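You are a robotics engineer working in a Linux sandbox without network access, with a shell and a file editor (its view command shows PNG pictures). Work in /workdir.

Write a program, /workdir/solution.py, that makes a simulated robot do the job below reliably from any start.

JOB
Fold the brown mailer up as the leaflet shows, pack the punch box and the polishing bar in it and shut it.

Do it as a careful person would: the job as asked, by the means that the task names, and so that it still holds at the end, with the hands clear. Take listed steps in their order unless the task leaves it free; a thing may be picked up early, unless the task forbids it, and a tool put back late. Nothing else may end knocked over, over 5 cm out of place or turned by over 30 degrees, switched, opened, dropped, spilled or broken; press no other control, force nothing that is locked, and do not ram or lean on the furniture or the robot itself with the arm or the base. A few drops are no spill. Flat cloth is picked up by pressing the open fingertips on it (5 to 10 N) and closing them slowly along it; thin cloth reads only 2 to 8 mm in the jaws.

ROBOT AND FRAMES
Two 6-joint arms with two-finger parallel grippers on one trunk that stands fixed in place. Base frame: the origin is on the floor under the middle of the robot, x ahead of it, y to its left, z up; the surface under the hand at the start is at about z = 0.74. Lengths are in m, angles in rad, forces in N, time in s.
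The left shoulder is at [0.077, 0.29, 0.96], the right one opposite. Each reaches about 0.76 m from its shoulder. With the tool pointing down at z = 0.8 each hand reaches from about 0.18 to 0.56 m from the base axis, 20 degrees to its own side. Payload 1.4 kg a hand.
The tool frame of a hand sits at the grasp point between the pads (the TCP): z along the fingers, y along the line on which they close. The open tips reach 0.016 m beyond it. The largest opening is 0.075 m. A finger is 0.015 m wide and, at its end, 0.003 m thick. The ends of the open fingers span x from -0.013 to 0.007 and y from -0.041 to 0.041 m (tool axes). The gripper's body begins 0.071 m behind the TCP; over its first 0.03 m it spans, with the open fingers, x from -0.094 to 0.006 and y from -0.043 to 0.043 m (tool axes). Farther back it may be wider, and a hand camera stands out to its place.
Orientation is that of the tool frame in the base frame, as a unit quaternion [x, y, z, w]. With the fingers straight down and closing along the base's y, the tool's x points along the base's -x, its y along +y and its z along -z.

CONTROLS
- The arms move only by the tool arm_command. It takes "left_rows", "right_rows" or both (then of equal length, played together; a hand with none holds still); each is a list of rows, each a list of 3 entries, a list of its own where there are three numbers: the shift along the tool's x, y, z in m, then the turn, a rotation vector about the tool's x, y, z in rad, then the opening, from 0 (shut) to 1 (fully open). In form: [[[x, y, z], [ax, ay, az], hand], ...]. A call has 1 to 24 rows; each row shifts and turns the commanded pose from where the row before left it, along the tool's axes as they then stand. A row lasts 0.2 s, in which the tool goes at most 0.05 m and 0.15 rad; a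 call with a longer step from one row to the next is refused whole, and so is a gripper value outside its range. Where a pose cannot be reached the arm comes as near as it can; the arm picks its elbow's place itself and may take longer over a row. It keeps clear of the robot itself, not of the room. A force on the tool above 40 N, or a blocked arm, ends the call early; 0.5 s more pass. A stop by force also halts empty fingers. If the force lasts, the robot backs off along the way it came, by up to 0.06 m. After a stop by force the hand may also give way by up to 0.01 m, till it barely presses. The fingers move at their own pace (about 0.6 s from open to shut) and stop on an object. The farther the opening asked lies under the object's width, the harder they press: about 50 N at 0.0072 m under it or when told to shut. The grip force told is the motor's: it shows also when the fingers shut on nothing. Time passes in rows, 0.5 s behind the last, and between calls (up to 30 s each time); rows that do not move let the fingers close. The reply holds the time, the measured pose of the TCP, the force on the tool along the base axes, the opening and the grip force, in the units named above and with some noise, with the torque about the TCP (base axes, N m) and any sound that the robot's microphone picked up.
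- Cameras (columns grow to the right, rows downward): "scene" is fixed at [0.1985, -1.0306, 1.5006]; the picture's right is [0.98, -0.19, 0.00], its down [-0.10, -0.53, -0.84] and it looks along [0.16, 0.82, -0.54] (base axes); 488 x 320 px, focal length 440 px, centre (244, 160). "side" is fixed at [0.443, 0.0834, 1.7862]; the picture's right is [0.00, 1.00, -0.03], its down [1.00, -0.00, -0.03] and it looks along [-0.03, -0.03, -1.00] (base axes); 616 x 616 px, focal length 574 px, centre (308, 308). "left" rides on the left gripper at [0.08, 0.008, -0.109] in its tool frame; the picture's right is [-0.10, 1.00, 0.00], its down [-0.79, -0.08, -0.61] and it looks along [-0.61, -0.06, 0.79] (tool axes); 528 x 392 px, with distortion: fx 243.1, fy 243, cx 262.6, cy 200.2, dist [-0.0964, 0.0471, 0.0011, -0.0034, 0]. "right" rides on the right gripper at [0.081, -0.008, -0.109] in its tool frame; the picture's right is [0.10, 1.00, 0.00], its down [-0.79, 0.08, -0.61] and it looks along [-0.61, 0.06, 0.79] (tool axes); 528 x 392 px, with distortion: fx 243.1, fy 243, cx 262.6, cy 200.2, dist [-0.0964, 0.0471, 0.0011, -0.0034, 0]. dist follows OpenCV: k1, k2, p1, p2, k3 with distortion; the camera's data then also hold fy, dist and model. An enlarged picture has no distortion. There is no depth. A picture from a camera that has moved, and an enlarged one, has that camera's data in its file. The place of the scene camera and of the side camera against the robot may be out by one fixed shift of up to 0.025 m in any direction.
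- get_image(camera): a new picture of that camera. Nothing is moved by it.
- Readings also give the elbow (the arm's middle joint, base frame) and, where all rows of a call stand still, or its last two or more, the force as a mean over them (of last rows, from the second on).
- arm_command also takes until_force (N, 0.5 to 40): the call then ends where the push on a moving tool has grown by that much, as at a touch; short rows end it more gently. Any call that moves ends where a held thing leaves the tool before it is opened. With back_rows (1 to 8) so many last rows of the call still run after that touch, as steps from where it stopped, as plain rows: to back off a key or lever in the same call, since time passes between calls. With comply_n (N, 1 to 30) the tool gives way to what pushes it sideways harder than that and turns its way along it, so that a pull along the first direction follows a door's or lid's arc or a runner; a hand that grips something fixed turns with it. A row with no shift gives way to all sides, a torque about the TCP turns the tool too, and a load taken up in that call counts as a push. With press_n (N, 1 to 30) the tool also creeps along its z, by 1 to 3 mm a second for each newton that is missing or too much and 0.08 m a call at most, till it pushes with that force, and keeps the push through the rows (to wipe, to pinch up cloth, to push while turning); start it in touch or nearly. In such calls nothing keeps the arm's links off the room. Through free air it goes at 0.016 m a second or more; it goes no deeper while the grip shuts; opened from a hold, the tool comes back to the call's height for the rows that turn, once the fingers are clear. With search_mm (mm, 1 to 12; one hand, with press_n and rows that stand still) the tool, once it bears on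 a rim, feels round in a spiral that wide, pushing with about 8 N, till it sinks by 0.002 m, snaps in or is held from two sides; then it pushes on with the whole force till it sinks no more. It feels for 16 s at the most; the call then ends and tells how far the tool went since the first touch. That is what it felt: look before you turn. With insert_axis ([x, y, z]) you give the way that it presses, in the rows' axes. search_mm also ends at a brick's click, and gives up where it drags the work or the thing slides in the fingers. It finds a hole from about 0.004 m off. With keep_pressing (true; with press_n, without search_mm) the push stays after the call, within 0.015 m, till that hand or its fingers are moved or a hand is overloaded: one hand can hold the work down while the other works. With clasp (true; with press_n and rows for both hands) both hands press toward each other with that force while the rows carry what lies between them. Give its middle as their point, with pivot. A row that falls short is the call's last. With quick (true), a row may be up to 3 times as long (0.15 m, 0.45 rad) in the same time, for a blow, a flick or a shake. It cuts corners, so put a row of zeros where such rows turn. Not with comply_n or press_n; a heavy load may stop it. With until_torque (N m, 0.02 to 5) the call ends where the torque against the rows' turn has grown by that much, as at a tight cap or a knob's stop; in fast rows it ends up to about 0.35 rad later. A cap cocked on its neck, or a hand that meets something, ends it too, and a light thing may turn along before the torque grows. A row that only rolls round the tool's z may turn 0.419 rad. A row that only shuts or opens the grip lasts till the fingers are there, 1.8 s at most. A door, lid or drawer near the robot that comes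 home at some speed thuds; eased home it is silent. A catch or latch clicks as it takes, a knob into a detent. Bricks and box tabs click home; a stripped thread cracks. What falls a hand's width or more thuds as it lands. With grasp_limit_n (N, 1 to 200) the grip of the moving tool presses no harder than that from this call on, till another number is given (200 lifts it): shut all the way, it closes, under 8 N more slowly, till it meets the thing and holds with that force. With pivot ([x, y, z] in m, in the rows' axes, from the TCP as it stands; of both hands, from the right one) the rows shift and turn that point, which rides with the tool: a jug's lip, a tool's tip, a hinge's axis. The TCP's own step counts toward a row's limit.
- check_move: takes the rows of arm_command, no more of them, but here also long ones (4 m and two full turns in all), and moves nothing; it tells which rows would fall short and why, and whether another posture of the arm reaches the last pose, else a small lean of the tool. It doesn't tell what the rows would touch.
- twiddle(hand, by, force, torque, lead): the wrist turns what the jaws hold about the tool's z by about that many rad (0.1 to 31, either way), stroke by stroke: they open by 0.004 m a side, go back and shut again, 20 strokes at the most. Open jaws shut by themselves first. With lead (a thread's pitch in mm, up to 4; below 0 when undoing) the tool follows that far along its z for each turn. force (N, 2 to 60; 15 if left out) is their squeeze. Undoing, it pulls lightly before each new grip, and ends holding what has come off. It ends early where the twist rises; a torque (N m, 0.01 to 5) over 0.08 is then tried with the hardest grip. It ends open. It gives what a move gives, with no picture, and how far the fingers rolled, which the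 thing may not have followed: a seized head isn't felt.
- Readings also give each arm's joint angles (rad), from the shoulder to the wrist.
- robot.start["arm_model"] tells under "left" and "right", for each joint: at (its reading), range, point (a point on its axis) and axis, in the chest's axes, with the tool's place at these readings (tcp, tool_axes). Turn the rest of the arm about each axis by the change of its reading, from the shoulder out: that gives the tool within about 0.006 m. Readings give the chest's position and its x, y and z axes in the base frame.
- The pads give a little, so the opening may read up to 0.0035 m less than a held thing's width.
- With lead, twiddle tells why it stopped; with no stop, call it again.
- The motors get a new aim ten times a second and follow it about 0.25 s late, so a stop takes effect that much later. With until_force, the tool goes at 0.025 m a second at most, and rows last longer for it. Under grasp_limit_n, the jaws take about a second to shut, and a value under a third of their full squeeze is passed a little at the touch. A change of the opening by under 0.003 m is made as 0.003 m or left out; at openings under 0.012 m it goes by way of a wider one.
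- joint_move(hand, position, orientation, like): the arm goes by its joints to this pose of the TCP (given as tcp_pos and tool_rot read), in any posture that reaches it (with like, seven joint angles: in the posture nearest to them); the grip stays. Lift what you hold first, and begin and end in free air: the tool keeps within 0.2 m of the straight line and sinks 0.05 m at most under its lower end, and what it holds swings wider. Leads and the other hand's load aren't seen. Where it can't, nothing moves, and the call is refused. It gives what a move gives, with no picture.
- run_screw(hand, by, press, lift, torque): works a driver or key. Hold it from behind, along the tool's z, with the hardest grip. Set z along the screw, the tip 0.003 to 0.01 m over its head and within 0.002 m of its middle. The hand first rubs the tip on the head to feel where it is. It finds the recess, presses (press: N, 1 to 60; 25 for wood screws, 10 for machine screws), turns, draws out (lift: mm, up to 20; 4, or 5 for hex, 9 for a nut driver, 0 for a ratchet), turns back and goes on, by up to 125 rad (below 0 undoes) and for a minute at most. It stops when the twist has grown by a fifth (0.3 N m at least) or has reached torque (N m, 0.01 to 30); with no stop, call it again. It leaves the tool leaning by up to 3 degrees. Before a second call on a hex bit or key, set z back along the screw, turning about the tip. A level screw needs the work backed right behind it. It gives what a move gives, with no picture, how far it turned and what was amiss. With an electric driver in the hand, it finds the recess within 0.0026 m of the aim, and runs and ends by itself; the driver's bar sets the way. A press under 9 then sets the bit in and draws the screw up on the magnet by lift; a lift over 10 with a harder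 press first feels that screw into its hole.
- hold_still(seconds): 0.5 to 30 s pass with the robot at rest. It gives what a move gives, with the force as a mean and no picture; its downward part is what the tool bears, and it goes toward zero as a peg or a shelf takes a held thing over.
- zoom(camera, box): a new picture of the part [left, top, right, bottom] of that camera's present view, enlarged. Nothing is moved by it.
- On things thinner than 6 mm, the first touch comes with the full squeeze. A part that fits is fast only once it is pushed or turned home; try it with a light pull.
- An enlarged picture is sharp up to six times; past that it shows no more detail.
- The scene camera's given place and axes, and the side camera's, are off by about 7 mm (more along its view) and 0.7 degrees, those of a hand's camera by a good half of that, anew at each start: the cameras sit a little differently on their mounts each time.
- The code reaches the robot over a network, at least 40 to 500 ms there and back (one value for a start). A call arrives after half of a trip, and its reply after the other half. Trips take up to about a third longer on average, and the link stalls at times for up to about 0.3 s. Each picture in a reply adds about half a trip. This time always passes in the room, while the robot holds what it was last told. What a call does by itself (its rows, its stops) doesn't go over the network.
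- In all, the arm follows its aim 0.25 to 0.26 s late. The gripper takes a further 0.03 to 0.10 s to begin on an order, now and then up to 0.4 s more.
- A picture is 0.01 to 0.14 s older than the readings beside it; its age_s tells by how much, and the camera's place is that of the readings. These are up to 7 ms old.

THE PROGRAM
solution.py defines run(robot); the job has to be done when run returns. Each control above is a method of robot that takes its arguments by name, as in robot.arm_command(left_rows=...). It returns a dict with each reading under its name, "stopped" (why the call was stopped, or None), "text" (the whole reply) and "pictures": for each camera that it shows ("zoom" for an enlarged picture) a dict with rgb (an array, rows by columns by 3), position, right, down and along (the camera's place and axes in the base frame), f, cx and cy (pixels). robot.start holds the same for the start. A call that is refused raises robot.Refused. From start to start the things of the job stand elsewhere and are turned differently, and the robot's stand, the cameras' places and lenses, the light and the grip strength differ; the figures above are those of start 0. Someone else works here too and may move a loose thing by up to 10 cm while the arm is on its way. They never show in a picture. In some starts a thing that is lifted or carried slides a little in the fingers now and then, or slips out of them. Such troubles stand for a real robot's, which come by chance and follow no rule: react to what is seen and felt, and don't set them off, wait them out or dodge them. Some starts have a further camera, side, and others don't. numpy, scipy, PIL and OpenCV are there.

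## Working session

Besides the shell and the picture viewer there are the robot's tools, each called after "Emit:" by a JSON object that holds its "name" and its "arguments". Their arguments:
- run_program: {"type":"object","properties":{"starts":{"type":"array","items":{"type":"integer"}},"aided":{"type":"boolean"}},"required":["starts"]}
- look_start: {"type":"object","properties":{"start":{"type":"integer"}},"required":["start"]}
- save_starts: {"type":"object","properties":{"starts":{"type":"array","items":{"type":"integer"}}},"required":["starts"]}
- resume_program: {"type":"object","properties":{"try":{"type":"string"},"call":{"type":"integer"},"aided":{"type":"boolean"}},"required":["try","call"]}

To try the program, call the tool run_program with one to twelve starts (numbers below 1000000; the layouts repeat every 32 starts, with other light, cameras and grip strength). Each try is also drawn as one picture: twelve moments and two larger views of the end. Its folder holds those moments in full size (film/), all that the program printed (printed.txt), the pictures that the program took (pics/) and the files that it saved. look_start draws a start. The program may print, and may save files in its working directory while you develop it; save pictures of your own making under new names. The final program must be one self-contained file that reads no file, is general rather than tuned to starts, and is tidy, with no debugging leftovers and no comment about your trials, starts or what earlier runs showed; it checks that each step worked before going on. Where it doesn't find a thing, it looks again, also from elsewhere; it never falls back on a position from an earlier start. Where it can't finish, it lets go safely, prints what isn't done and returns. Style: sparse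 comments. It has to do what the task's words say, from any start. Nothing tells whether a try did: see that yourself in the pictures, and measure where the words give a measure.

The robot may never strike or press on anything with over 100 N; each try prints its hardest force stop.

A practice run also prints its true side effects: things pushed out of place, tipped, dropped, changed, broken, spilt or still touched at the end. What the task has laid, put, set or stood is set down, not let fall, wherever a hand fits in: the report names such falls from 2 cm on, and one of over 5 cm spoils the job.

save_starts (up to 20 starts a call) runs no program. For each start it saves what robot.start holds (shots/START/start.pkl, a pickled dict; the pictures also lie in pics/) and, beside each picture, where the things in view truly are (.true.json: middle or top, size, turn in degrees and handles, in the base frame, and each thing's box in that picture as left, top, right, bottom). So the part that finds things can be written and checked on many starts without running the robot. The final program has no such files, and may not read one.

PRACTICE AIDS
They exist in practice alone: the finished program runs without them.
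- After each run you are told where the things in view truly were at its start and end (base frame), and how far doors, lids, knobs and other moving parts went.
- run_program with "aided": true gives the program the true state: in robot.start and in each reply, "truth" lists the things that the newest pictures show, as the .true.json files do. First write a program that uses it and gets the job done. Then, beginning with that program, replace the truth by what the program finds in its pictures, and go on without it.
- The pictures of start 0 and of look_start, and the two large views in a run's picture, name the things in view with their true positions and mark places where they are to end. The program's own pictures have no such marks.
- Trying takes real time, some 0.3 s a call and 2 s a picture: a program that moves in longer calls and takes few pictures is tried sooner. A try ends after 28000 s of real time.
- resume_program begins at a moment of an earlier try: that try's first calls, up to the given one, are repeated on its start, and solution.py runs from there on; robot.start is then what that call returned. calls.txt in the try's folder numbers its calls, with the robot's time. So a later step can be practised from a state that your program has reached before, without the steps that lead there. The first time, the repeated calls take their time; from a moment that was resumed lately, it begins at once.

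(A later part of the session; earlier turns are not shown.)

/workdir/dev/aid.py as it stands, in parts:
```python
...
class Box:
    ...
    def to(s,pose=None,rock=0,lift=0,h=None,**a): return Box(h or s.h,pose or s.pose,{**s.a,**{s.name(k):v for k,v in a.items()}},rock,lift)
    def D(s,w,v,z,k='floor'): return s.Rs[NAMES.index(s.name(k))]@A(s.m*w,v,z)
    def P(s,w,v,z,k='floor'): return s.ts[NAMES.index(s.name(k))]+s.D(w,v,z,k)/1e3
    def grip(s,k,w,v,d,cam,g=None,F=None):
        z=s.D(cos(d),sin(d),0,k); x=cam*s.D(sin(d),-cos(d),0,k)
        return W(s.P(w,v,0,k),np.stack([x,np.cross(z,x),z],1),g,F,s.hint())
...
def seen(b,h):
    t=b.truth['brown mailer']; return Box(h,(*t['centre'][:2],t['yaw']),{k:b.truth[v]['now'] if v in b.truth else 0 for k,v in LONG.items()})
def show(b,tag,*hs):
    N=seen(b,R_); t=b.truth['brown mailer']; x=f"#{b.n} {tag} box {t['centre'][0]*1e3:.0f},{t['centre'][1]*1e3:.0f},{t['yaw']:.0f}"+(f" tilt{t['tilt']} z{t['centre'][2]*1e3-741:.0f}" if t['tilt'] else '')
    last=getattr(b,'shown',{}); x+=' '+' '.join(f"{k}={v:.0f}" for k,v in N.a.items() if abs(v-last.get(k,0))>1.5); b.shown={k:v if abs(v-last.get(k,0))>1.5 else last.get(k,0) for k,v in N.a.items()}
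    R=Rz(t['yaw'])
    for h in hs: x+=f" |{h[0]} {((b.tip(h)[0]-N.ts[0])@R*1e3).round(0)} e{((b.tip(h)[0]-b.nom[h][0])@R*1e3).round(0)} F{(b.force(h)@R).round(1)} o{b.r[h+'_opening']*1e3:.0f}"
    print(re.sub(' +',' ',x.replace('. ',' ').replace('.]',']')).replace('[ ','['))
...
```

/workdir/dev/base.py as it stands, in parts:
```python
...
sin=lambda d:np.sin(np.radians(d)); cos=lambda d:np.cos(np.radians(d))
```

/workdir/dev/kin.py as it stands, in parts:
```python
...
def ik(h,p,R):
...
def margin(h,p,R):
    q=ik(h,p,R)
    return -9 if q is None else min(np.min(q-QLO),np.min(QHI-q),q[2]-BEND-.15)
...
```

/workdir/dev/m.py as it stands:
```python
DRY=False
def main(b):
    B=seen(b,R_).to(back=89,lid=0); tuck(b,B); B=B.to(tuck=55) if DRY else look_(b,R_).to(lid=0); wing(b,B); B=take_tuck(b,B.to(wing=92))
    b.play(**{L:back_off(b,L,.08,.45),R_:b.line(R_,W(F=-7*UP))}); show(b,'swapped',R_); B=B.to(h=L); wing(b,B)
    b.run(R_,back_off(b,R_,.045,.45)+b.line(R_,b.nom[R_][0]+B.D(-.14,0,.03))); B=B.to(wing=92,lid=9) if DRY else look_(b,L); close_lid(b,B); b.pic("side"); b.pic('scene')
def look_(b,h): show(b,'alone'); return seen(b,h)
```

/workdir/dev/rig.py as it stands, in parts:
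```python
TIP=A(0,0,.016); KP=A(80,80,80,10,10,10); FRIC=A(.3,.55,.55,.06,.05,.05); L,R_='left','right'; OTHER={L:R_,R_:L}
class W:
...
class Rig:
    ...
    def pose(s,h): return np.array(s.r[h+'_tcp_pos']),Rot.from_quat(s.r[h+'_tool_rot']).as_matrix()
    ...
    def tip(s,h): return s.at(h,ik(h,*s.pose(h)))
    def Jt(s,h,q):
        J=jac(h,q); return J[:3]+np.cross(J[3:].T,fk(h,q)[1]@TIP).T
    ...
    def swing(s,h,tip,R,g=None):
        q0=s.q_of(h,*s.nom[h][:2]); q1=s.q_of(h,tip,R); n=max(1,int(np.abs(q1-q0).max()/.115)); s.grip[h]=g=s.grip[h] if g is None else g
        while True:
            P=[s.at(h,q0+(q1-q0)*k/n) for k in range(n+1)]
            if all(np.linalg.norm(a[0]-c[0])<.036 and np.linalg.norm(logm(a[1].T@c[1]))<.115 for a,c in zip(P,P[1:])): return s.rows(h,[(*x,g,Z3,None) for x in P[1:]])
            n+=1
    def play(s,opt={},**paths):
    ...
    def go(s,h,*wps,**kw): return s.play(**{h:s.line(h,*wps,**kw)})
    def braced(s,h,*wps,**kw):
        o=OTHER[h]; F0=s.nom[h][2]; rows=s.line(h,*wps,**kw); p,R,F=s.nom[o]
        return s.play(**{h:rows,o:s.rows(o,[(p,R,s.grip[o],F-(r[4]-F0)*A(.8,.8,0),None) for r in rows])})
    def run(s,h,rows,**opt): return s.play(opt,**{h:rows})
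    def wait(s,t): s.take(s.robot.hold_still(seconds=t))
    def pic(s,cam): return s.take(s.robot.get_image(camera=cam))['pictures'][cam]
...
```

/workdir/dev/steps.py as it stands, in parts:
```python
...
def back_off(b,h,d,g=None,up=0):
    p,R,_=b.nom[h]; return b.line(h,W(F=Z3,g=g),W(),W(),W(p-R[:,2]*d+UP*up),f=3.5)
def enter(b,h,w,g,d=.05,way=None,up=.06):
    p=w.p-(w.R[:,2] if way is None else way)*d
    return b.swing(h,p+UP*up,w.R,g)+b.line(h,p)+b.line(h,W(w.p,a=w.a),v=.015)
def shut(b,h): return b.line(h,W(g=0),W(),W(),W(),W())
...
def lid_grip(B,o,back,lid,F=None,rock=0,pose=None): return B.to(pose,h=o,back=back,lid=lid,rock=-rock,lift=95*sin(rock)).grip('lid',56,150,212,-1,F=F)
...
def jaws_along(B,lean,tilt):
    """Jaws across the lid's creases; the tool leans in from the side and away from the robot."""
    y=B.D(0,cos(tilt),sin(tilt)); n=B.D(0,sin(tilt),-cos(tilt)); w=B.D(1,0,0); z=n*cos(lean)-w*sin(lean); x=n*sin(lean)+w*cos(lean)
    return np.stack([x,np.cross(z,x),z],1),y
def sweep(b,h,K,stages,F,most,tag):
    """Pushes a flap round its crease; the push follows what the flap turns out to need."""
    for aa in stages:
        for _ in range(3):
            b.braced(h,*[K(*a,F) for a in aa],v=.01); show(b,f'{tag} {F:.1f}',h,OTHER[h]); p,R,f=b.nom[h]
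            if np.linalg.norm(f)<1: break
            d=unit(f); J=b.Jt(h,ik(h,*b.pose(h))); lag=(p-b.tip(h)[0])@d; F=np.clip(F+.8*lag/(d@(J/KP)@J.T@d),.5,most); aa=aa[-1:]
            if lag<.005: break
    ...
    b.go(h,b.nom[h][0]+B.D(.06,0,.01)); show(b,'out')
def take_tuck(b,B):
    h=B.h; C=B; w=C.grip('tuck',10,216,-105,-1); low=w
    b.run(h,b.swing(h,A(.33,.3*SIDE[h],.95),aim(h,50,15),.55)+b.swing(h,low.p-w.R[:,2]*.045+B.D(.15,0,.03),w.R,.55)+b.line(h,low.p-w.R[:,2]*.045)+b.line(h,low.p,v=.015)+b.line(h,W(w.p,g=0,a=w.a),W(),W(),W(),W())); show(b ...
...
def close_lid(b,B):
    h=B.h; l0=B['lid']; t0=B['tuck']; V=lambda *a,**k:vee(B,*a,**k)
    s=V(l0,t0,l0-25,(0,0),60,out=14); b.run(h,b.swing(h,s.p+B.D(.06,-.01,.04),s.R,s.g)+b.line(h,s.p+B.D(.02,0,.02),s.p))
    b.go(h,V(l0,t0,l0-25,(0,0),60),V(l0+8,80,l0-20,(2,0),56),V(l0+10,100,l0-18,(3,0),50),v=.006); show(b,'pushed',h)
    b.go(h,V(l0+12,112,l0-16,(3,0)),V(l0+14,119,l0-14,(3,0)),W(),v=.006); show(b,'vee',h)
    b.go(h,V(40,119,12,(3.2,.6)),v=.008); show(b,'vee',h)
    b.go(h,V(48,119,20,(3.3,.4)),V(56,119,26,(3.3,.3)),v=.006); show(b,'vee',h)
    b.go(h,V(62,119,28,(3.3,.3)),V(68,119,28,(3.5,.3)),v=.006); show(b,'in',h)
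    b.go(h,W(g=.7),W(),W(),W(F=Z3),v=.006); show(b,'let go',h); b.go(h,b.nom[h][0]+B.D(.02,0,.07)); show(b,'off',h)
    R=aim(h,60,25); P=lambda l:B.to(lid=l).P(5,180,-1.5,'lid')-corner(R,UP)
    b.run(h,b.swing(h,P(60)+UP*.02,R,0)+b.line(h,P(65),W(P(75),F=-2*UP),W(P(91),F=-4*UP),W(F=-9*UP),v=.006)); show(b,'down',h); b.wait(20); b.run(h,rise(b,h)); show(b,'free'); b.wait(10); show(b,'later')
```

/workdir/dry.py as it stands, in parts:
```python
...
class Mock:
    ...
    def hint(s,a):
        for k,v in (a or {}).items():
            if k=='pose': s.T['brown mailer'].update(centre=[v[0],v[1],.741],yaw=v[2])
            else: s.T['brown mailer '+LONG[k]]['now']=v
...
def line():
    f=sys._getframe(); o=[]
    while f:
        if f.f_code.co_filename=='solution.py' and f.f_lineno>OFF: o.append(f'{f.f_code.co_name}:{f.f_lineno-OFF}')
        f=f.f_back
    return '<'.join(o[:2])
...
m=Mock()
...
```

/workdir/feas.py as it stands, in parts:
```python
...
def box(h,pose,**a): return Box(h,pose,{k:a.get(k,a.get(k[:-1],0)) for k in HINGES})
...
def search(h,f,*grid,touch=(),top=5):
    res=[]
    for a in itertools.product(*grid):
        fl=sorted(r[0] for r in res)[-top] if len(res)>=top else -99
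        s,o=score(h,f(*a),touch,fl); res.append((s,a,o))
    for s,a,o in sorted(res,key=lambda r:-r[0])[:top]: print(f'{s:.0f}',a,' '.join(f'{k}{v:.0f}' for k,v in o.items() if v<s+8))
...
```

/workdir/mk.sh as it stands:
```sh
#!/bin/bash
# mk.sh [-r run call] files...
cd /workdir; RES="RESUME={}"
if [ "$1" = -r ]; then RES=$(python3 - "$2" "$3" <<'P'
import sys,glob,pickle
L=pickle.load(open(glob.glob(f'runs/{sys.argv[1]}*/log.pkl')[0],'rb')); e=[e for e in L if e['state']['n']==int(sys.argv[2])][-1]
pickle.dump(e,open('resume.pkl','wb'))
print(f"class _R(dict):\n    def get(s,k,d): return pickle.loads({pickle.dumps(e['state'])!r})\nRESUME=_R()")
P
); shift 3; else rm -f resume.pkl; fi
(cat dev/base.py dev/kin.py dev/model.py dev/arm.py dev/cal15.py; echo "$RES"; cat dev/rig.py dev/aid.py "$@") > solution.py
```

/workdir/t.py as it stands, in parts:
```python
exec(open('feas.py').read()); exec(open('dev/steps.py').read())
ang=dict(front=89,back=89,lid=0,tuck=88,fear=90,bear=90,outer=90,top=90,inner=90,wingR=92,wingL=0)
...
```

Emit:
{"name": "resume_program", "arguments": {"try": "053_start15", "call": 184, "aided": true}}

```text
start 15: the program ran to its end; ended at 562 s after 45 calls; force stops 0; side effects: none; picture: runs/057_start15/film.png
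truly, at the start (base frame, m): brown mailer middle [0.432, 0.01, 0.741], turned -82.0 degrees; punch box middle [0.43, 0.319, 0.748], turned -140.0 degrees; brown mailer inside top [0.436, 0.011, 0.743], turned -82.0 degrees; polishing bar middle [0.533, -0.288, 0.748], turned -51.0 degrees; brown mailer left front ear middle [0.343, 0.093, 0.741], turned to -0.0 degrees (shut 90.0, open 0.0); brown mailer left outer wall middle [0.416, 0.117, 0.741], turned to -0.0 degrees (shut 90.0, open 0.0); brown mailer left wall top middle [0.411, 0.149, 0.741], turned to -0.0 degrees (shut 90.0, open 0.0); brown mailer left inner wall middle [0.407, 0.181, 0.741], turned to -0.0 degrees (shut 90.0, open 0.0); brown mailer front wall middle [0.356, -0.001, 0.741], turned to 0.0 degrees (shut 90.0, open 0.0); brown mailer left back ear middle [0.493, 0.116, 0.741], turned to 0.0 degrees (shut 90.0, open 0.0); brown mailer right front ear middle [0.372, -0.096, 0.741], turned to -0.0 degrees (shut 90.0, open 0.0); brown mailer back wall middle [0.509, 0.021, 0.741], turned to -0.0 degrees (shut 90.0, open 0.0); brown mailer right outer wall middle [0.448, -0.097, 0.741], turned to -0.0 degrees (shut 90.0, open 0.0); brown mailer left lid wing middle [0.57, 0.12, 0.741], turned to 0.0 degrees (shut 90.0, open 0.0); brown mailer right wall top middle [0.453, -0.129, 0.741], turned to -0.0 degrees (shut 90.0, open 0.0); brown mailer right back ear middle [0.521, -0.073, 0.741], turned to 0.0 degrees (shut 90.0, open 0.0)
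truly, at the end (base frame, m): brown mailer middle [0.418, 0.0, 0.741], turned -83.0 degrees; punch box middle [0.421, -0.001, 0.751], turned 98.0 degrees; polishing bar middle [0.422, 0.004, 0.768], turned 96.0 degrees; brown mailer tuck flap middle [0.365, -0.006, 0.86], turned to 20.5 degrees (shut 90.0, open 0.0); brown mailer lid middle [0.427, 0.001, 0.827], turned to 53.3 degrees (shut 90.0, open 0.0); brown mailer left lid wing middle [0.406, 0.067, 0.81], turned to 88.7 degrees (shut 90.0, open 0.0); brown mailer left wall top middle [0.409, 0.075, 0.8], turned to 94.0 degrees (shut 90.0, open 0.0); brown mailer right lid wing middle [0.439, -0.086, 0.828], turned to -3.5 degrees (shut 90.0, open 0.0); brown mailer front wall middle [0.371, -0.006, 0.771], turned to 90.5 degrees (shut 90.0, open 0.0); brown mailer right wall top middle [0.428, -0.074, 0.8], turned to 95.2 degrees (shut 90.0, open 0.0); brown mailer back wall middle [0.465, 0.006, 0.771], turned to 91.3 degrees (shut 90.0, open 0.0); brown mailer left outer wall middle [0.408, 0.078, 0.771], turned to 89.6 degrees (shut 90.0, open 0.0); brown mailer right inner wall middle [0.427, -0.071, 0.771], turned to 84.1 degrees (shut 90.0, open 0.0); brown mailer right front ear middle [0.401, -0.078, 0.769], turned to 89.4 degrees (shut 90.0, open 0.0); brown mailer right outer wall middle [0.428, -0.078, 0.771], turned to 89.6 degrees (shut 90.0, open 0.0)
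truly, parts that move: brown mailer left front ear turns from 90 (shut) to 0 (open) degrees: -0 at the start, -0 to -0 on the way, -0 at the end; brown mailer left outer wall turns from 90 (shut) to 0 (open) degrees: -0 at the start, -0 to 89.6 on the way, 89.6 at the end; brown mailer left wall top turns from 90 (shut) to 0 (open) degrees: -0 at the start, -0 to 94.4 on the way, 94 at the end; brown mailer left inner wall turns from 90 (shut) to 0 (open) degrees: -0 at the start, -0 to 85.3 on the way, 85.3 at the end; brown mailer front wall turns from 90 (shut) to 0 (open) degrees: 0 at the start, 0 to 90.5 on the way, 90.5 at the end; brown mailer left back ear turns from 90 (shut) to 0 (open) degrees: 0 at the start, 0 to 0 on the way, 0 at the end; brown mailer right front ear turns from 90 (shut) to 0 (open) degrees: -0 at the start, -0 to 89.4 on the way, 89.4 at the end; brown mailer back wall turns from 90 (shut) to 0 (open) degrees: -0 at the start, -0 to 91.3 on the way, 91.3 at the end
93 waited box 421,1,-85 |r [27 47 153] e[6 31 1] F[-0.2 -2.9 -6.4] o0
#195 out box 420,0,-86 lid=-2
#195 alone box 420,0,-86 
#197 wing 3.2 box 420,0,-85 wingR=50 |r [94 21 91] e[-5 -9 -1] F[-1 -1.5 -0.2] o6 |l [-58 45 99] e[-1 -4 -4] F[0.8 -0.5 -10 ] o2
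#198 wing 1.6 box 421,-1,-84 wingR=61 |r [84 20 87] e[-0 -8 -4] F[-2.4 1.3 -0.4] o30 |l [-58 45 98] e[-1 -4 -4] F[0.6 -1.9 -10.2] o2
#199 wing 0.9 box 421,-1,-84 wingR=27 |r [62 32 92] e[-2 -0 0] F[-0.7 0.4 -0.3] o48 |l [-58 44 98] e[-1 -5 -4] F[0.1 -2.6 -10 ] o2
#200 wing 0.9 box 421,-1,-84 wingR=19 |r [41 43 93] e[-0 3 1] F[-0.8 0.4 -0.1] o14 |l [-58 44 98] e[-1 -5 -4] F[-0.5 -2.4 -10.2] o2
#201 waited box 421,-1,-84 |r [41 43 93] e[-0 3 1] F[-0.8 0.4 -0.1] o14
#202 eased box 421,-1,-84 |r [78 43 93] e[0 1 1] F[0.3 -0.3 0.2] o46
#203 out box 421,-1,-84 
#205 tuck held box 421,-1,-84 tuck=31 |r [9 40 171] e[-1 6 5] F[-0.3 0.2 -0.8] o2
#206 swapped box 421,-1,-84 |r [8 38 168] e[-2 4 2] F[-0.1 0.4 -7.4] o2
#208 wing 3.2 box 421,-1,-84 wingL=46 |l [-94 28 93] e[4 -6 2] F[0.7 -1.9 -0.3] o6 |r [8 38 169] e[-3 4 3] F[-1.6 2.5 -7.7] o2
#209 wing 2.1 box 421,-1,-84 wingL=70 |l [-82 30 92] e[3 -3 1] F[1.9 -0.4 -0.9] o30 |r [6 37 168] e[-4 3 2] F[-1.5 1.3 -7.8] o2
#210 wing 1.3 box 421,-1,-84 lid=-0 wingL=101 |l [-63 38 94] e[1 1 2] F[2.2 0.4 -1.3] o49 |r [6 37 168] e[-4 3 2] F[-1.2 0.6 -7.9] o2
#211 wing 1.0 box 421,-1,-84 wingL=155 |l [-44 41 88] e[-3 -1 -4] F[1.6 0.1 -0.6] o14 |r [9 38 168] e[-2 3 2] F[-0.2 0.4 -7.7] o2
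#212 waited box 421,-1,-84 |l [-44 41 88] e[-3 -1 -4] F[1.6 0.2 -0.5] o14
#213 eased box 421,-1,-84 wingL=89 |l [-76 49 92] e[1 2 0] F[-0.7 -0.1 0.5] o46
#214 out box 421,-1,-84 
#215 alone box 421,-1,-84 lid=6 tuck=28
#217 pushed box 421,-1,-84 lid=33 topR=85 innerR=95 |l [-21 22 134] e[-1 2 -1] F[0.2 -0.3 -3.1] o50
#218 vee box 421,-1,-84 lid=36 wingR=16 |l [-22 19 125] e[-1 6 -0] F[0.3 -0.7 -3.5] o36
#219 vee box 421,-1,-84 lid=58 topR=94 innerR=85 wingR=0 |l [-22 -4 108] e[-2 3 -1] F[0.2 -0.9 -3.2] o35
#220 vee box 421,-1,-84 lid=77 wingR=-16 |l [-23 -17 88] e[-2 1 -3] F[0.8 0 -4 ] o36
#221 in box 420,0,-84 lid=87 tuck=24 wingR=-24 |l [-21 -20 76] e[-1 -1 0] F[2.7 1.6 -6.3] o40
#222 let go box 420,0,-84 |l [-17 -16 82] e[3 3 6] F[1.6 1.2 -2.8] o52
#223 off box 418,0,-83 lid=49 wingR=-4 |l [-40 -16 145] e[-0 0 -1] F[-1.7 -1.4 2.2] o52
#224 down box 418,0,-83 lid=87 tuck=20 wingR=-24 |l [1 -20 62] e[-0 0 -0] F[0.3 0.2 -10.3] o0
#226 free box 418,0,-83 lid=53 wingR=-4
#227 later box 418,0,-83
```

```bash
cd /workdir && cut -c1-230 runs/057_start15/printed.txt | head -12
```

```text
#186 tuck 5.8 box 422,1,-85 front=90 back=90 tuck=16 fearL=89 bearL=89 outerL=90 topL=94 innerL=85 wingL=3 fearR=89 bearR=89 outerR=90 topR=83 innerR=96 wingR=21 |r [24 38 187] e[3 -0 -5] F[-0.4 -5.1 -2.1] o0 |l [-60 47 98] e[-4 -
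#187 tuck 5.5 box 421,1,-85 tuck=18 |r [24 38 184] e[3 10 1] F[-0.5 -4.8 -4.1] o0 |l [-59 47 98] e[-3 -1 -4] F[0 0.3 -10.5] o2
#188 tuck 6.3 box 421,1,-85 |r [24 37 184] e[3 9 0] F[-0.7 -5.1 -4.6] o0 |l [-60 47 98] e[-3 -1 -4] F[0.2 0.7 -10.5] o2
#189 tuck 6.9 box 421,1,-85 tuck=28 |r [24 33 181] e[3 5 -2] F[-0.2 -5.4 -4.3] o0 |l [-60 47 98] e[-3 -1 -4] F[0.1 0.9 -10.6] o2
#190 tuck 7.1 box 421,1,-85 tuck=46 |r [25 29 172] e[4 9 1] F[-0.9 -3.3 -6.6] o0 |l [-59 46 98] e[-2 -2 -4] F[-0.2 -0.7 -10.2] o2
#191 tuck 7.6 box 421,1,-85 tuck=56 |r [23 36 162] e[2 19 4] F[-0.8 -2 -8.2] o0 |l [-58 44 98] e[-2 -4 -4] F[-0.4 -2.5 -9.8] o2
#192 tuck 8.3 box 421,1,-85 tuck=29 |r [25 46 155] e[4 31 3] F[-0.2 -2.5 -7 ] o0 |l [-58 43 98] e[-1 -5 -4] F[-0.5 -3.6 -9.9] o2
#193 waited box 421,1,-85 |r [27 47 153] e[6 31 1] F[-0.2 -2.9 -6.4] o0
#195 out box 420,0,-86 lid=-2
#195 alone box 420,0,-86 
#197 wing 3.2 box 420,0,-85 wingR=50 |r [94 21 91] e[-5 -9 -1] F[-1 -1.5 -0.2] o6 |l [-58 45 99] e[-1 -4 -4] F[0.8 -0.5 -10 ] o2
#198 wing 1.6 box 421,-1,-84 wingR=61 |r [84 20 87] e[-0 -8 -4] F[-2.4 1.3 -0.4] o30 |l [-58 45 98] e[-1 -4 -4] F[0.6 -1.9 -10.2] o2
```

```bash
cd /workdir
python3 - <<'E'
s=open('dev/steps.py').read()
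a=s.index("def sweep("); c=s.index('def take_tuck(')
s=s[:a]+'''def sweep(b,B,k,K,a,end,r,F,most):
    """Pushes a flap round its crease; the push follows what the flap turns out to need."""
    h=B.h; side=0; last=a
    def frame(a): C=B.to(**{k:a}); return C.D(0,0,1,k),C.D(*((0,1,0) if k=='tuck' else (1,0,0)),k)
    for _ in range(16):
        goal=min(end,max(a+17,28)); ws=[]
        for x in np.linspace(last,goal,2+int(abs(goal-last)/9))[1:]:
            w=K(x); t,rho=frame(x); w.F=(F*t+side*rho)*np.clip(x/17,0,1); ws.append(w)
        b.braced(h,*ws,v=.01); last=goal; J=b.Jt(h,ik(h,*b.pose(h))); C=(J/KP)@J.T; e=b.tip(h)[0]-b.nom[h][0]
        a=goal+np.degrees(np.arctan2(e@t,r+e@rho)); print(f'  {k} {goal:.0f} {a:.0f} true {seen(b,h)[k]:.0f} er{e@rho*1e3:.0f} F{F:.1f} {side:.1f}')
        if goal==end and a>end-8: return F
        F=np.clip(F-np.clip(.7*(e@t)/(t@C@t),-1.2,1.5),.5,most); side=np.clip(side-.5*(e@rho)/(rho@C@rho),-2,2)
    raise RuntimeError('stuck')
def tuck(b,B):
    h=B.h; R,y=jaws_along(B,50,0); x=R[:,0]
    def K(a):
        C=B.to(tuck=a); n=C.D(0,0,-1,'tuck')
        return W(C.P(25,238,-1.5,'tuck')-x*(.0015-.0055*np.clip(x@n/.08,-1,1))+y*.003*np.clip(y@n/.08,-1,1),R,0,Z3,C.hint())
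    w=K(-28); w.a=None; b.run(h,b.swing(h,w.p+B.D(.06,-.07,.06),R,0)+b.line(h,w.p+B.D(.05,0,.045),w.p))
    sweep(b,B,'tuck',K,-28,108,.04,5.6,9); b.wait(2); show(b,'waited',h); b.braced(h,K(90),K(70),K(50),K(30),v=.015); b.run(h,back_off(b,h,.06)); show(b,'out')
def wing(b,B):
    h=B.h; y=B.D(0,0,1,'lid'); z=B.D(-sin(72),-cos(72),0,'lid'); x=B.D(cos(72),-sin(72),0,'lid'); R=np.stack([x,np.cross(z,x),z],1)
    def K(a,gap=None,F=0):
        C=B.to(wing=a); n=C.D(0,0,-1,'wing'); gap=np.interp(a,(30,90),(0,44)) if gap is None else gap
        p=C.P(98,np.interp(a,(100,150),(158,150)),-1.5,'wing')-x*(.0015-.0055*np.clip(x@n/.08,-1,1))-y*(gap/2e3+.003*(y@n<0))
        return W(p,R,gap/75,-F*n,C.hint())
    w=K(-22); w.a=None; b.run(h,enter(b,h,w,0,.04,B.D(-1,0,.3))); F=sweep(b,B,'wing',K,-22,105,.031,3.4,6)
    b.braced(h,K(118,39,F*.7),K(130,33,F*.3),K(142,26),K(152,20),K(163,14),v=.01); show(b,'squeezed',h)
    b.wait(3); b.go(h,*[K(a,g) for a,g in((140,30),(120,40),(100,46),(75,46))],v=.015); b.go(h,b.nom[h][0]+B.D(.06,0,.01)); show(b,'out')
'''+s[c:]
open('dev/steps.py','w').write(s)
E
./mk.sh -r 053 184 dev/steps.py dev/m.py && python3 dry.py
```

```text
dry ok 43 calls 565 scall 10 wing:176<main:200: r joint(mrad) 65
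```

Emit:
{"name": "resume_program", "arguments": {"try": "053_start15", "call": 184, "aided": true}}

```text
start 15: the program ran to its end; ended at 566 s after 48 calls; force stops 0; side effects: none; picture: runs/058_start15/film.png
truly, at the start (base frame, m): brown mailer middle [0.432, 0.01, 0.741], turned -82.0 degrees; punch box middle [0.43, 0.319, 0.748], turned -140.0 degrees; brown mailer inside top [0.436, 0.011, 0.743], turned -82.0 degrees; polishing bar middle [0.533, -0.288, 0.748], turned -51.0 degrees; brown mailer left front ear middle [0.343, 0.093, 0.741], turned to -0.0 degrees (shut 90.0, open 0.0); brown mailer left outer wall middle [0.416, 0.117, 0.741], turned to -0.0 degrees (shut 90.0, open 0.0); brown mailer left wall top middle [0.411, 0.149, 0.741], turned to -0.0 degrees (shut 90.0, open 0.0); brown mailer left inner wall middle [0.407, 0.181, 0.741], turned to -0.0 degrees (shut 90.0, open 0.0); brown mailer front wall middle [0.356, -0.001, 0.741], turned to 0.0 degrees (shut 90.0, open 0.0); brown mailer left back ear middle [0.493, 0.116, 0.741], turned to 0.0 degrees (shut 90.0, open 0.0); brown mailer right front ear middle [0.372, -0.096, 0.741], turned to -0.0 degrees (shut 90.0, open 0.0); brown mailer back wall middle [0.509, 0.021, 0.741], turned to -0.0 degrees (shut 90.0, open 0.0); brown mailer right outer wall middle [0.448, -0.097, 0.741], turned to -0.0 degrees (shut 90.0, open 0.0); brown mailer left lid wing middle [0.57, 0.12, 0.741], turned to 0.0 degrees (shut 90.0, open 0.0); brown mailer right wall top middle [0.453, -0.129, 0.741], turned to -0.0 degrees (shut 90.0, open 0.0); brown mailer right back ear middle [0.521, -0.073, 0.741], turned to 0.0 degrees (shut 90.0, open 0.0)
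truly, at the end (base frame, m): brown mailer middle [0.429, -0.001, 0.741], turned -81.0 degrees; punch box middle [0.432, -0.002, 0.751], turned 99.0 degrees; polishing bar middle [0.433, 0.003, 0.768], turned 97.0 degrees; brown mailer tuck flap middle [0.377, -0.009, 0.847], turned to 51.2 degrees (shut 90.0, open 0.0); brown mailer lid middle [0.438, 0.0, 0.827], turned to 52.9 degrees (shut 90.0, open 0.0); brown mailer left lid wing middle [0.416, 0.064, 0.81], turned to 93.3 degrees (shut 90.0, open 0.0); brown mailer right lid wing middle [0.436, -0.067, 0.81], turned to 91.0 degrees (shut 90.0, open 0.0); brown mailer left wall top middle [0.417, 0.073, 0.8], turned to 93.9 degrees (shut 90.0, open 0.0); brown mailer front wall middle [0.382, -0.008, 0.771], turned to 90.8 degrees (shut 90.0, open 0.0); brown mailer right wall top middle [0.44, -0.075, 0.801], turned to 82.5 degrees (shut 90.0, open 0.0); brown mailer back wall middle [0.475, 0.006, 0.771], turned to 91.1 degrees (shut 90.0, open 0.0); brown mailer left outer wall middle [0.417, 0.077, 0.771], turned to 89.6 degrees (shut 90.0, open 0.0); brown mailer right inner wall middle [0.44, -0.072, 0.773], turned to 96.8 degrees (shut 90.0, open 0.0); brown mailer right front ear middle [0.414, -0.079, 0.769], turned to 89.4 degrees (shut 90.0, open 0.0); brown mailer right outer wall middle [0.441, -0.079, 0.771], turned to 89.6 degrees (shut 90.0, open 0.0)
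truly, parts that move: brown mailer left front ear turns from 90 (shut) to 0 (open) degrees: -0 at the start, -0 to -0 on the way, -0 at the end; brown mailer left outer wall turns from 90 (shut) to 0 (open) degrees: -0 at the start, -0 to 89.6 on the way, 89.6 at the end; brown mailer left wall top turns from 90 (shut) to 0 (open) degrees: -0 at the start, -0 to 94.4 on the way, 93.9 at the end; brown mailer left inner wall turns from 90 (shut) to 0 (open) degrees: -0 at the start, -0 to 85.4 on the way, 85.4 at the end; brown mailer front wall turns from 90 (shut) to 0 (open) degrees: 0 at the start, 0 to 91.3 on the way, 90.8 at the end; brown mailer left back ear turns from 90 (shut) to 0 (open) degrees: 0 at the start, 0 to 0 on the way, 0 at the end; brown mailer right front ear turns from 90 (shut) to 0 (open) degrees: -0 at the start, -0 to 89.4 on the way, 89.4 at the end; brown mailer back wall turns from 90 (shut) to 0 (open) degrees: -0 at the start, -0 to 91.3 on the way, 91.1 at the end
  tuck 28 35 true 16 er-4 F5.6 0.0
  tuck 52 37 true 18 er-5 F5.2 0.4
  tuck 54 49 true 32 er-3 F6.1 1.1
  tuck 66 79 true 75 er6 F6.3 1.4
  tuck 96 111 true 108 er17 F5.2 0.8
  tuck 108 120 true 115 er16 F3.7 -0.3
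#192 waited box 423,0,-84 front=90 back=90 tuck=115 fearL=89 bearL=89 outerL=90 topL=94 innerL=85 wingL=2 fearR=89 bearR=89 outerR=90 topR=83 innerR=96 wingR=21 |r [30 -2 130] e[10 -12 -16] F[-1.6 2.6 -1.9] o0
#194 out box 426,0,-82 tuck=51 wingL=-0
#194 alone box 426,0,-82 
  wing 28 44 true 38 er1 F3.4 0.0
  wing 61 59 true 51 er-2 F2.1 -0.1
  wing 76 78 true 71 er0 F2.2 0.1
  wing 95 97 true 93 er-0 F2.1 0.1
  wing 105 107 true 105 er1 F1.8 0.1
#201 squeezed box 424,0,-83 lid=-2 wingR=160 |r [43 44 97] e[4 -3 -2] F[-2.2 1 -0.5] o14
#204 out box 424,0,-83 wingR=91
#206 tuck held box 424,0,-83 |r [10 37 164] e[1 0 2] F[-1 3.1 -1.8] o2
#207 swapped box 424,0,-83 tuck=53 |r [9 36 161] e[-0 -1 -1] F[-0.4 2.1 -7.9] o2
  wing 28 34 true 29 er-2 F3.4 0.0
  wing 51 61 true 59 er3 F3.1 0.3
  wing 78 87 true 86 er5 F2.2 -0.0
  wing 104 97 true 97 er-6 F0.9 -0.4
  wing 105 107 true 106 er-3 F1.8 0.0
#214 squeezed box 424,-1,-82 tuck=55 wingL=163 |l [-42 47 97] e[-2 -0 -1] F[1.9 0.5 -0.6] o14
#217 out box 424,-1,-82 wingL=93
#218 alone box 424,-1,-82 lid=6
#220 pushed box 424,-1,-82 lid=33 tuck=67 |l [-22 15 133] e[-1 -6 -2] F[0.5 0.7 -3.9] o50
#221 vee box 425,-1,-83 lid=42 |l [-20 2 126] e[1 -10 1] F[0.6 1.7 -5 ] o33
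#222 vee box 425,-1,-83 lid=71 tuck=66 |l [-26 -25 93] e[-6 -17 -16] F[0 1.4 -2.5] o33
#223 vee box 425,-1,-83 lid=84 tuck=60 |l [-24 -33 78] e[-4 -13 -14] F[0.4 1.4 -3 ] o33
#224 in box 429,-1,-81 front=91 tuck=71 |l [-27 -39 62] e[-5 -15 -15] F[1.2 2.3 -4.7] o39
#225 let go box 429,-1,-81 lid=78 tuck=76 |l [-26 -35 64] e[-4 -11 -12] F[0.2 1.3 0.1] o52
#226 off box 429,-1,-81 lid=46 tuck=65 |l [-42 -24 145] e[-0 -0 -1] F[-2.5 -1.7 2 ] o52
#227 down box 429,-1,-81 lid=86 tuck=46 |l [-1 -28 64] e[-0 -0 1] F[0.4 0.3 -10.8] o0
#229 free box 429,-1,-81 lid=53 tuck=51
#230 later box 429,-1,-81
```

```bash
cd /workdir
python3 - <<'E'
s=open('dev/steps.py').read()
s=s.replace("w.F=(F*t+side*rho)*np.clip(x/17,0,1)","w.F=F*t*np.interp(x,(0,17,32,60),(0,1,1,.68))+side*rho")
s=s.replace("side=np.clip(side-.5*(e@rho)/(rho@C@rho),-2,2)","side=np.clip(.7*side-.35*(e@rho)/(rho@C@rho),-1,1)")
s=s.replace("if goal==end and a>end-8: return F","if a>end-8: return F*.68")
a=s.index("def tuck("); c=s.index('def wing(')
s=s[:a]+'''def tuck(b,B):
    h=B.h; R,y=jaws_along(B,50,0); x=R[:,0]
    def K(a,gap=None,F=0):
        C=B.to(tuck=a); n=C.D(0,0,-1,'tuck'); gap=np.interp(a,(30,85),(0,52)) if gap is None else gap
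        return W(C.P(25,236,-1.5,'tuck')-x*(.0015-.0055*np.clip(x@n/.08,-1,1))+y*(gap/2e3+.003*np.clip(y@n/.08,0,1)),R,gap/75,-F*n,C.hint())
    w=K(-28); w.a=None; b.run(h,b.swing(h,w.p+B.D(.06,-.07,.06),R,0)+b.line(h,w.p+B.D(.05,0,.045),w.p))
    F=sweep(b,B,'tuck',K,-28,100,.038,6.2,9); b.braced(h,K(110,44,F*.9),K(118,37,F*.6),K(124,33,F*.5),W(),v=.008); show(b,'squeezed',h); b.wait(2); show(b,'waited',h)
    b.braced(h,K(105,48),K(85,52),K(65,52),K(45,52),v=.015); b.run(h,back_off(b,h,.06)); show(b,'out')
'''+s[c:]
s=s.replace("sweep(b,B,'wing',K,-22,105,.031,3.4,6)","sweep(b,B,'wing',K,-22,105,.031,3.3,6)")
s=s.replace('''    s=V(l0,t0,l0-25,(0,0),60,out=14); b.run(h,b.swing(h,s.p+B.D(.06,-.01,.04),s.R,s.g)+b.line(h,s.p+B.D(.02,0,.02),s.p))
    b.go(h,V(l0,t0,l0-25,(0,0),60),V(l0+8,80,l0-20,(2,0),56),V(l0+10,100,l0-18,(3,0),50),v=.006); show(b,'pushed',h)
    b.go(h,V(l0+12,112,l0-16,(3,0)),V(l0+14,119,l0-14,(3,0)),W(),v=.006); show(b,'vee',h)
''','''    s=V(l0,t0,l0-25,(0,0),62,39,out=14); b.run(h,b.swing(h,s.p+B.D(.06,-.01,.04),s.R,s.g)+b.line(h,s.p+B.D(.02,0,.02),s.p))
    b.go(h,V(l0,t0,l0-25,(0,0),62,39),V(l0+6,t0+12,l0-23,(1.2,0),58,38),V(l0+12,95,l0-21,(2,0),52,37),v=.006); show(b,'pushed',h)
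    b.go(h,V(l0+14,104,l0-19,(2.3,0),r=36),V(l0+15,112,l0-17,(2.3,0),r=35),V(l0+17,119,l0-13,(2.3,0),r=34),W(),v=.006); show(b,'vee',h)
''')
s=s.replace("V(40,119,12,(3.2,.6))","V(40,119,12,(2.8,.4))").replace("V(48,119,20,(3.3,.4)),V(56,119,26,(3.3,.3))","V(48,119,20,(2.8,.3)),V(56,119,26,(2.8,.2))").replace("V(62,119,28,(3.3,.3)),V(68,119,28,(3.5,.3))","V(62,119,28,(3,.2)),V(68,119,28,(3.5,.2))")
open('dev/steps.py','w').write(s)
E
sed -i 's/B.to(tuck=55) if DRY/B.to(tuck=70) if DRY/' dev/m.py; ./mk.sh -r 053 184 dev/steps.py dev/m.py && python3 dry.py
```

```text
dry ok 43 calls 566 scall 10 wing:177<main:201: r joint(mrad) 65
```

Emit:
{"name": "resume_program", "arguments": {"try": "053_start15", "call": 184, "aided": true}}

```text
start 15: the program ran to its end; ended at 468 s after 17 calls; force stops 0; side effects: mailer lid is still touched; mailer flap is still touched; mailer left dust is still touched; picture: runs/059_start15/film.png
truly, at the start (base frame, m): brown mailer middle [0.432, 0.01, 0.741], turned -82.0 degrees; punch box middle [0.43, 0.319, 0.748], turned -140.0 degrees; brown mailer inside top [0.436, 0.011, 0.743], turned -82.0 degrees; polishing bar middle [0.533, -0.288, 0.748], turned -51.0 degrees; brown mailer left front ear middle [0.343, 0.093, 0.741], turned to -0.0 degrees (shut 90.0, open 0.0); brown mailer left outer wall middle [0.416, 0.117, 0.741], turned to -0.0 degrees (shut 90.0, open 0.0); brown mailer left wall top middle [0.411, 0.149, 0.741], turned to -0.0 degrees (shut 90.0, open 0.0); brown mailer left inner wall middle [0.407, 0.181, 0.741], turned to -0.0 degrees (shut 90.0, open 0.0); brown mailer front wall middle [0.356, -0.001, 0.741], turned to 0.0 degrees (shut 90.0, open 0.0); brown mailer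 left back ear middle [0.493, 0.116, 0.741], turned to 0.0 degrees (shut 90.0, open 0.0); brown mailer right front ear middle [0.372, -0.096, 0.741], turned to -0.0 degrees (shut 90.0, open 0.0); brown mailer back wall middle [0.509, 0.021, 0.741], turned to -0.0 degrees (shut 90.0, open 0.0); brown mailer right outer wall middle [0.448, -0.097, 0.741], turned to -0.0 degrees (shut 90.0, open 0.0); brown mailer left lid wing middle [0.57, 0.12, 0.741], turned to 0.0 degrees (shut 90.0, open 0.0); brown mailer right wall top middle [0.453, -0.129, 0.741], turned to -0.0 degrees (shut 90.0, open 0.0); brown mailer right back ear middle [0.521, -0.073, 0.741], turned to 0.0 degrees (shut 90.0, open 0.0)
truly, at the end (base frame, m): brown mailer middle [0.419, 0.002, 0.741], turned -87.0 degrees; punch box middle [0.421, 0.0, 0.751], turned 94.0 degrees; brown mailer inside top [0.423, 0.002, 0.743], turned -87.0 degrees; polishing bar middle [0.423, 0.005, 0.768], turned 91.0 degrees; brown mailer left lid wing middle [0.459, 0.092, 0.846], turned to 5.0 degrees (shut 90.0, open 0.0); brown mailer tuck flap middle [0.448, 0.003, 0.912], turned to 39.1 degrees (shut 90.0, open 0.0); brown mailer left wall top middle [0.415, 0.077, 0.8], turned to 94.3 degrees (shut 90.0, open 0.0); brown mailer lid middle [0.465, 0.004, 0.846], turned to 0.3 degrees (shut 90.0, open 0.0); brown mailer left inner wall middle [0.415, 0.073, 0.771], turned to 85.0 degrees (shut 90.0, open 0.0); brown mailer left outer wall middle [0.415, 0.08, 0.771], turned to 89.5 degrees (shut 90.0, open 0.0); brown mailer right lid wing middle [0.462, -0.083, 0.846], turned to 20.6 degrees (shut 90.0, open 0.0); brown mailer back wall middle [0.466, 0.004, 0.771], turned to 90.3 degrees (shut 90.0, open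 0.0); brown mailer left front ear middle [0.388, 0.075, 0.77], turned to 89.4 degrees (shut 90.0, open 0.0); brown mailer front wall middle [0.371, -0.001, 0.771], turned to 89.5 degrees (shut 90.0, open 0.0); brown mailer right wall top middle [0.422, -0.073, 0.801], turned to 82.8 degrees (shut 90.0, open 0.0); brown mailer right inner wall middle [0.422, -0.07, 0.773], turned to 96.5 degrees (shut 90.0, open 0.0)
truly, parts that move: brown mailer left front ear turns from 90 (shut) to 0 (open) degrees: -0 at the start, -0 to 89.4 on the way, 89.4 at the end; brown mailer left outer wall turns from 90 (shut) to 0 (open) degrees: -0 at the start, -0 to 89.5 on the way, 89.5 at the end; brown mailer left wall top turns from 90 (shut) to 0 (open) degrees: -0 at the start, -0 to 94.4 on the way, 94.3 at the end; brown mailer left inner wall turns from 90 (shut) to 0 (open) degrees: -0 at the start, -0 to 85 on the way, 85 at the end; brown mailer front wall turns from 90 (shut) to 0 (open) degrees: 0 at the start, 0 to 89.5 on the way, 89.5 at the end; brown mailer left back ear turns from 90 (shut) to 0 (open) degrees: 0 at the start, 0 to 0 on the way, 0 at the end; brown mailer right front ear turns from 90 (shut) to 0 (open) degrees: -0 at the start, -0 to -0 on the way, -0 at the end; brown mailer back wall turns from 90 (shut) to 0 (open) degrees: -0 at the start, -0 to 90.3 on the way, 90.3 at the end
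  tuck 28 34 true 16 er-4 F6.2 0.0
  tuck 51 43 true 21 er-2 F5.9 0.3
  tuck 60 46 true 23 er-5 F6.3 0.4
  tuck 63 48 true 24 er-7 F7.1 0.7
  tuck 65 50 true 25 er-8 F7.9 1.0
  tuck 67 52 true 25 er-7 F8.8 1.0
  tuck 69 53 true 27 er-7 F9.0 1.0
  tuck 70 53 true 27 er-7 F9.0 1.0
  tuck 70 55 true 28 er-7 F9.0 1.0
  tuck 72 55 true 30 er-8 F9.0 1.0
  tuck 72 56 true 30 er-8 F9.0 1.0
  tuck 73 57 true 30 er-7 F9.0 1.0
  tuck 74 58 true 34 er-8 F9.0 1.0
  tuck 75 59 true 34 er-8 F9.0 1.0
  tuck 76 61 true 37 er-8 F9.0 1.0
  tuck 78 62 true 39 er-7 F9.0 1.0
ERR stuck
```

```bash
cd /workdir
cat > t.py <<'E'
exec(open('feas.py').read()); exec(open('dev/steps.py').read())
ang=dict(front=89,back=89,lid=0,tuck=0,fear=90,bear=90,outer=90,top=90,inner=90)
def f(x,y,turn,w,v,d,cam):
    B=box(R_,(x,y,-90+turn),**ang); hl=lid_grip(B,L,89,0); hl.g=0
    G=lambda t,g=0:B.to(tuck=t).grip('tuck',w,v,d,cam,g)
    pre=lambda t:W(G(t).p-G(t).R[:,2]*.05,G(t).R,.35)
    return [(B,pre(0),hl),(B.to(tuck=70),pre(70),hl)]+[(B.to(tuck=t),G(t),hl) for t in(0,30,60,90,108,124)]
search(R_,f,(.42,.44),(-.04,0,.04),(-20,-10,0,7),(45,),(226,),(-120,-135,-150,-165,-180),(-1,1),touch=('tuck',),top=20)
E
python3 t.py
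```

```text
-11 (0.42, 0.04, 0, 45, 226, -180, -1) J-11
-11 (0.42, 0.04, 7, 45, 226, -180, -1) J-11
-11 (0.44, 0, 0, 45, 226, -180, -1) J-11
-11 (0.44, 0.04, 0, 45, 226, -180, -1) J-11
-11 (0.44, 0.04, 7, 45, 226, -180, -1) J-11
-12 (0.42, 0, 0, 45, 226, -180, -1) J-12
-14 (0.44, 0.04, -10, 45, 226, -180, -1) J-14
-16 (0.44, 0, -10, 45, 226, -180, -1) J-16
-17 (0.44, 0.04, 7, 45, 226, -165, 1) J-17
-18 (0.44, -0.04, -10, 45, 226, -180, -1) J-18
-18 (0.42, 0.04, -10, 45, 226, -180, -1) J-18
-20 (0.42, 0.04, 7, 45, 226, -165, 1) J-20
-20 (0.44, 0.04, -20, 45, 226, -180, -1) J-20
-21 (0.42, 0, -10, 45, 226, -180, -1) J-21
-22 (0.42, -0.04, -10, 45, 226, -180, -1) J-22
-22 (0.44, 0.04, 0, 45, 226, -165, 1) J-22
-22 (0.44, 0, 0, 45, 226, -165, 1) J-22
-24 (0.44, 0, -20, 45, 226, -180, -1) J-24
-24 (0.42, 0.04, 0, 45, 226, -165, 1) J-24
-25 (0.44, 0, 7, 45, 226, -165, 1) J-25
```

```bash
cd /workdir && cat > t.py <<'E'
exec(open('feas.py').read()); exec(open('dev/steps.py').read())
ang=dict(front=89,back=89,lid=0,tuck=0,fear=90,bear=90,outer=90,top=90,inner=90)
for turn in(-15,0,10):
 for cam in(-1,1):
  for d in(-90,-105,-120,-135,-150,-165,-180,-195):
    B=box(R_,(.44,0,-90+turn),**ang); o=[]
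    for t in range(0,131,10):
        w=B.to(tuck=t).grip('tuck',35,224,d,cam); m=margin(R_,w.p-w.R@TIP,w.R)*57.3; o.append(f'{max(m,-99):4.0f}')
    if sum(float(x)>4 for x in o)>7: print(turn,cam,d,''.join(o))
E
python3 t.py
```

```text
-15 -1 -90  -99 -99  17  31  44  45  35  27  20  15 -21 -40 -48 -50
-15 -1 -105    8  26  40  53  65  56  48  40  32   5 -19 -36 -46 -50
-15 -1 -120   33  47  59  69  59  51  44  38  17  -4 -23 -36 -45 -50
-15 -1 -135   53  60  65  56  48  40  34  25   7 -11 -26 -36 -44 -48
-15 -1 -150   41  46  51  47  40  34  29  15  -0 -14 -26 -34 -40 -44
-15 -1 -165   30  34  37  41  36  27  17   6  -4 -13 -21 -27 -31 -34
0 -1 -90  -99 -99  24  41  57  54  46  40  34   6 -18 -34 -44 -49
0 -1 -105  -99  22  40  57  60  57  49  42  21  -2 -21 -35 -44 -49
0 -1 -120   18  37  54  57  55  49  40  34  12  -8 -25 -37 -45 -49
0 -1 -135   34  50  55  54  52  43  36  26   6 -11 -26 -36 -43 -48
0 -1 -150   32  35  38  41  44  42  36  21   5 -10 -22 -31 -38 -43
0 -1 -165   18  20  22  24  26  27  29  17   6  -5 -14 -21 -27 -32
0 -1 -180    9   9   9  10  10  10  10   7   4   2   0  -1  -2 -11
0 1 -120    8   8   8   9  10  12  15  19   8 -10 -26 -37 -46 -52
0 1 -135    9   9  10  11  13  15  18  21   9  -6 -19 -29 -38 -44
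0 1 -150    6   7   8  10  12  15  18  21  13   1  -9 -19 -27 -34
10 -1 -105  -99  18  39  51  50  48  45  39  17  -5 -23 -36 -44 -49
10 -1 -120   -1  29  47  47  46  44  41  33  11  -9 -26 -37 -45 -49
10 -1 -135   16  37  44  43  42  40  38  29   9  -9 -24 -35 -43 -47
10 -1 -150   26  30  31  33  34  35  36  29  11  -5 -19 -29 -37 -43
10 -1 -165   13  14  15  15  16  16  17  17  15   2 -10 -20 -29 -35
10 1 -90  -99   9   9   9   9  11  13  17  16  -8 -28 -42 -51 -55
10 1 -105    2  15  14  15  15  17  19  21  12  -9 -26 -39 -47 -53
10 1 -120   14  19  19  19  20  21  22  24  12  -6 -21 -33 -42 -48
10 1 -135   22  22  22  22  23  24  24  25  16   0 -14 -25 -35 -42
10 1 -150   24  24  25  25  25  25  26  27  22   8  -4 -16 -25 -33
10 1 -165   13  13  13  13  14  14  14  14  14  14   6  -5 -15 -23
```

```bash
cd /workdir && python3 - <<'E'
s=open('dev/steps.py').read()
a=s.index("def tuck("); c=s.index('def wing(')
s=s[:a]+'''def tuck(b,B):
    h=B.h; G=lambda t,v=230,**k:B.to(tuck=t).grip('tuck',10,v,-120,-1,**k); w=G(B['tuck']); p=w.p-w.R[:,2]*.055
    b.run(h,b.line(h,b.nom[h][0]+UP*.05)+b.swing(h,p+B.D(.1,0,.02),w.R,.4)+b.line(h,p)+b.line(h,w.p,v=.015)+shut(b,h)); show(b,'shut',h)
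    b.go(h,*[G(t) for t in(15,30,45,60,75)],v=.012); show(b,'bent',h,OTHER[h]); R=b.nom[h][1]; n=B.to(tuck=75).D(0,0,1,'tuck')
    def K(a,gap=32,F=0):
        C=B.to(tuck=a); return W(C.P(12,236,-1.5,'tuck')+n*gap/2e3,R,gap/75,F*C.D(0,0,1,'tuck'),C.hint())
    b.go(h,K(72,16,1.5),K(70,32,2),W(),v=.006); show(b,'open',h)
    sweep(b,B,'tuck',K,70,124,.036,6.2,9); b.wait(2); show(b,'waited',h)
    b.go(h,K(105,32,2),K(85,32,1),K(60,32),v=.012); show(b,'eased',h)
    b.go(h,G(66,220,g=.4),v=.008); b.run(h,shut(b,h)); show(b,'held',h); return B.to(tuck=66)
'''+s[c:]
s=s.replace("if a>end-8: return F*.68","if a>end-5: return F*.68")
open('dev/steps.py','w').write(s)
open('dev/m.py','w').write('''DRY=False
def main(b):
    B=seen(b,R_).to(back=89,lid=0); wing(b,B); B=tuck(b,B.to(wing=92))
    b.play(**{L:back_off(b,L,.08,.45),R_:b.line(R_,W(F=-7*UP))}); show(b,'swapped',R_); B=B.to(h=L); wing(b,B)
    b.run(R_,back_off(b,R_,.05,.45)+b.line(R_,b.nom[R_][0]+B.D(-.14,0,.03))); B=B.to(wing=92,lid=9) if DRY else look_(b,L); close_lid(b,B); b.pic("side"); b.pic('scene')
def look_(b,h): show(b,'alone'); return seen(b,h)
''')
E
./mk.sh -r 053 184 dev/steps.py dev/m.py && python3 dry.py
```

```text
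FAIL no ik right [ 0.4964 -0.129   0.9916] ['main:203', 'tuck:165']call 1 wing:179<main:203: r joint(mrad) 65
```

```bash
cd /workdir && python3 - <<'E'
s=open('dev/steps.py').read()
s=s.replace("grip('tuck',10,v,-120,-1,**k)","grip('tuck',18,v,-135,-1,**k)").replace("p=w.p-w.R[:,2]*.055","p=w.p-w.R[:,2]*.065")
s=s.replace("b.run(h,b.line(h,b.nom[h][0]+UP*.05)+b.swing(h,p+B.D(.1,0,.02),w.R,.4)+b.line(h,p)+b.line(h,w.p,v=.015)+shut(b,h)); show(b,'shut',h)","b.run(h,b.line(h,b.nom[h][0]+UP*.05)+b.swing(h,p+B.D(.06,-.02,0),w.R,.4)+b.line(h,p)+b.line(h,w.p,v=.015)+shut(b,h)); show(b,'shut',h)")
s=s.replace("for t in(15,30,45,60,75)],v=.012); show(b,'bent',h,OTHER[h]); R=b.nom[h][1]; n=B.to(tuck=75)","for t in(15,30,45,60,72)],v=.012); show(b,'bent',h,OTHER[h]); R=b.nom[h][1]; n=B.to(tuck=72)").replace("C.P(12,236,-1.5,'tuck')+n*gap","C.P(20,236,-1.5,'tuck')+n*gap")
open('dev/steps.py','w').write(s)
E
./mk.sh -r 053 184 dev/steps.py dev/m.py && FIN=1 python3 dry.py
```

```text
dry ok 41 calls 562 scall 1 wing:179<main:203: r joint(mrad) 65
call 11 tuck:165<main:203: r fin-tuck 0
call 12 tuck:166<main:203: r fin-tuck 0
call 13 tuck:169<main:203: r fin-tuck 0
call 17 tuck:171<main:203: r fin-tuck 0
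call 18 tuck:172<main:203: r fin-tuck 0
call 19 tuck:172<main:203: r fin-tuck 0
call 20 main:204: r fin-tuck 0
call 21 wing:179<main:204: r fin-tuck 0
call 22 sweep:158<wing:179: r fin-tuck 0
call 23 sweep:158<wing:179: r fin-tuck 0
call 24 sweep:158<wing:179: r fin-tuck 0
call 25 sweep:158<wing:179: r fin-tuck 0
call 26 sweep:158<wing:179: r fin-tuck 0
call 27 sweep:158<wing:179: r fin-tuck 0
call 28 wing:180<main:204: r fin-tuck 0
call 29 wing:181<main:204: r fin-tuck 0
call 30 wing:181<main:204: r fin-tuck 0
call 33 close_lid:193<main:205: l fin-tuck 0
call 35 close_lid:195<main:205: l fin-lid 0, l fin-tuck 0
call 36 close_lid:196<main:205: l fin-lid 0
call 40 close_lid:200<main:205: l fin-tuck 0
call 41 close_lid:200<main:205: l fin-tuck 0
```

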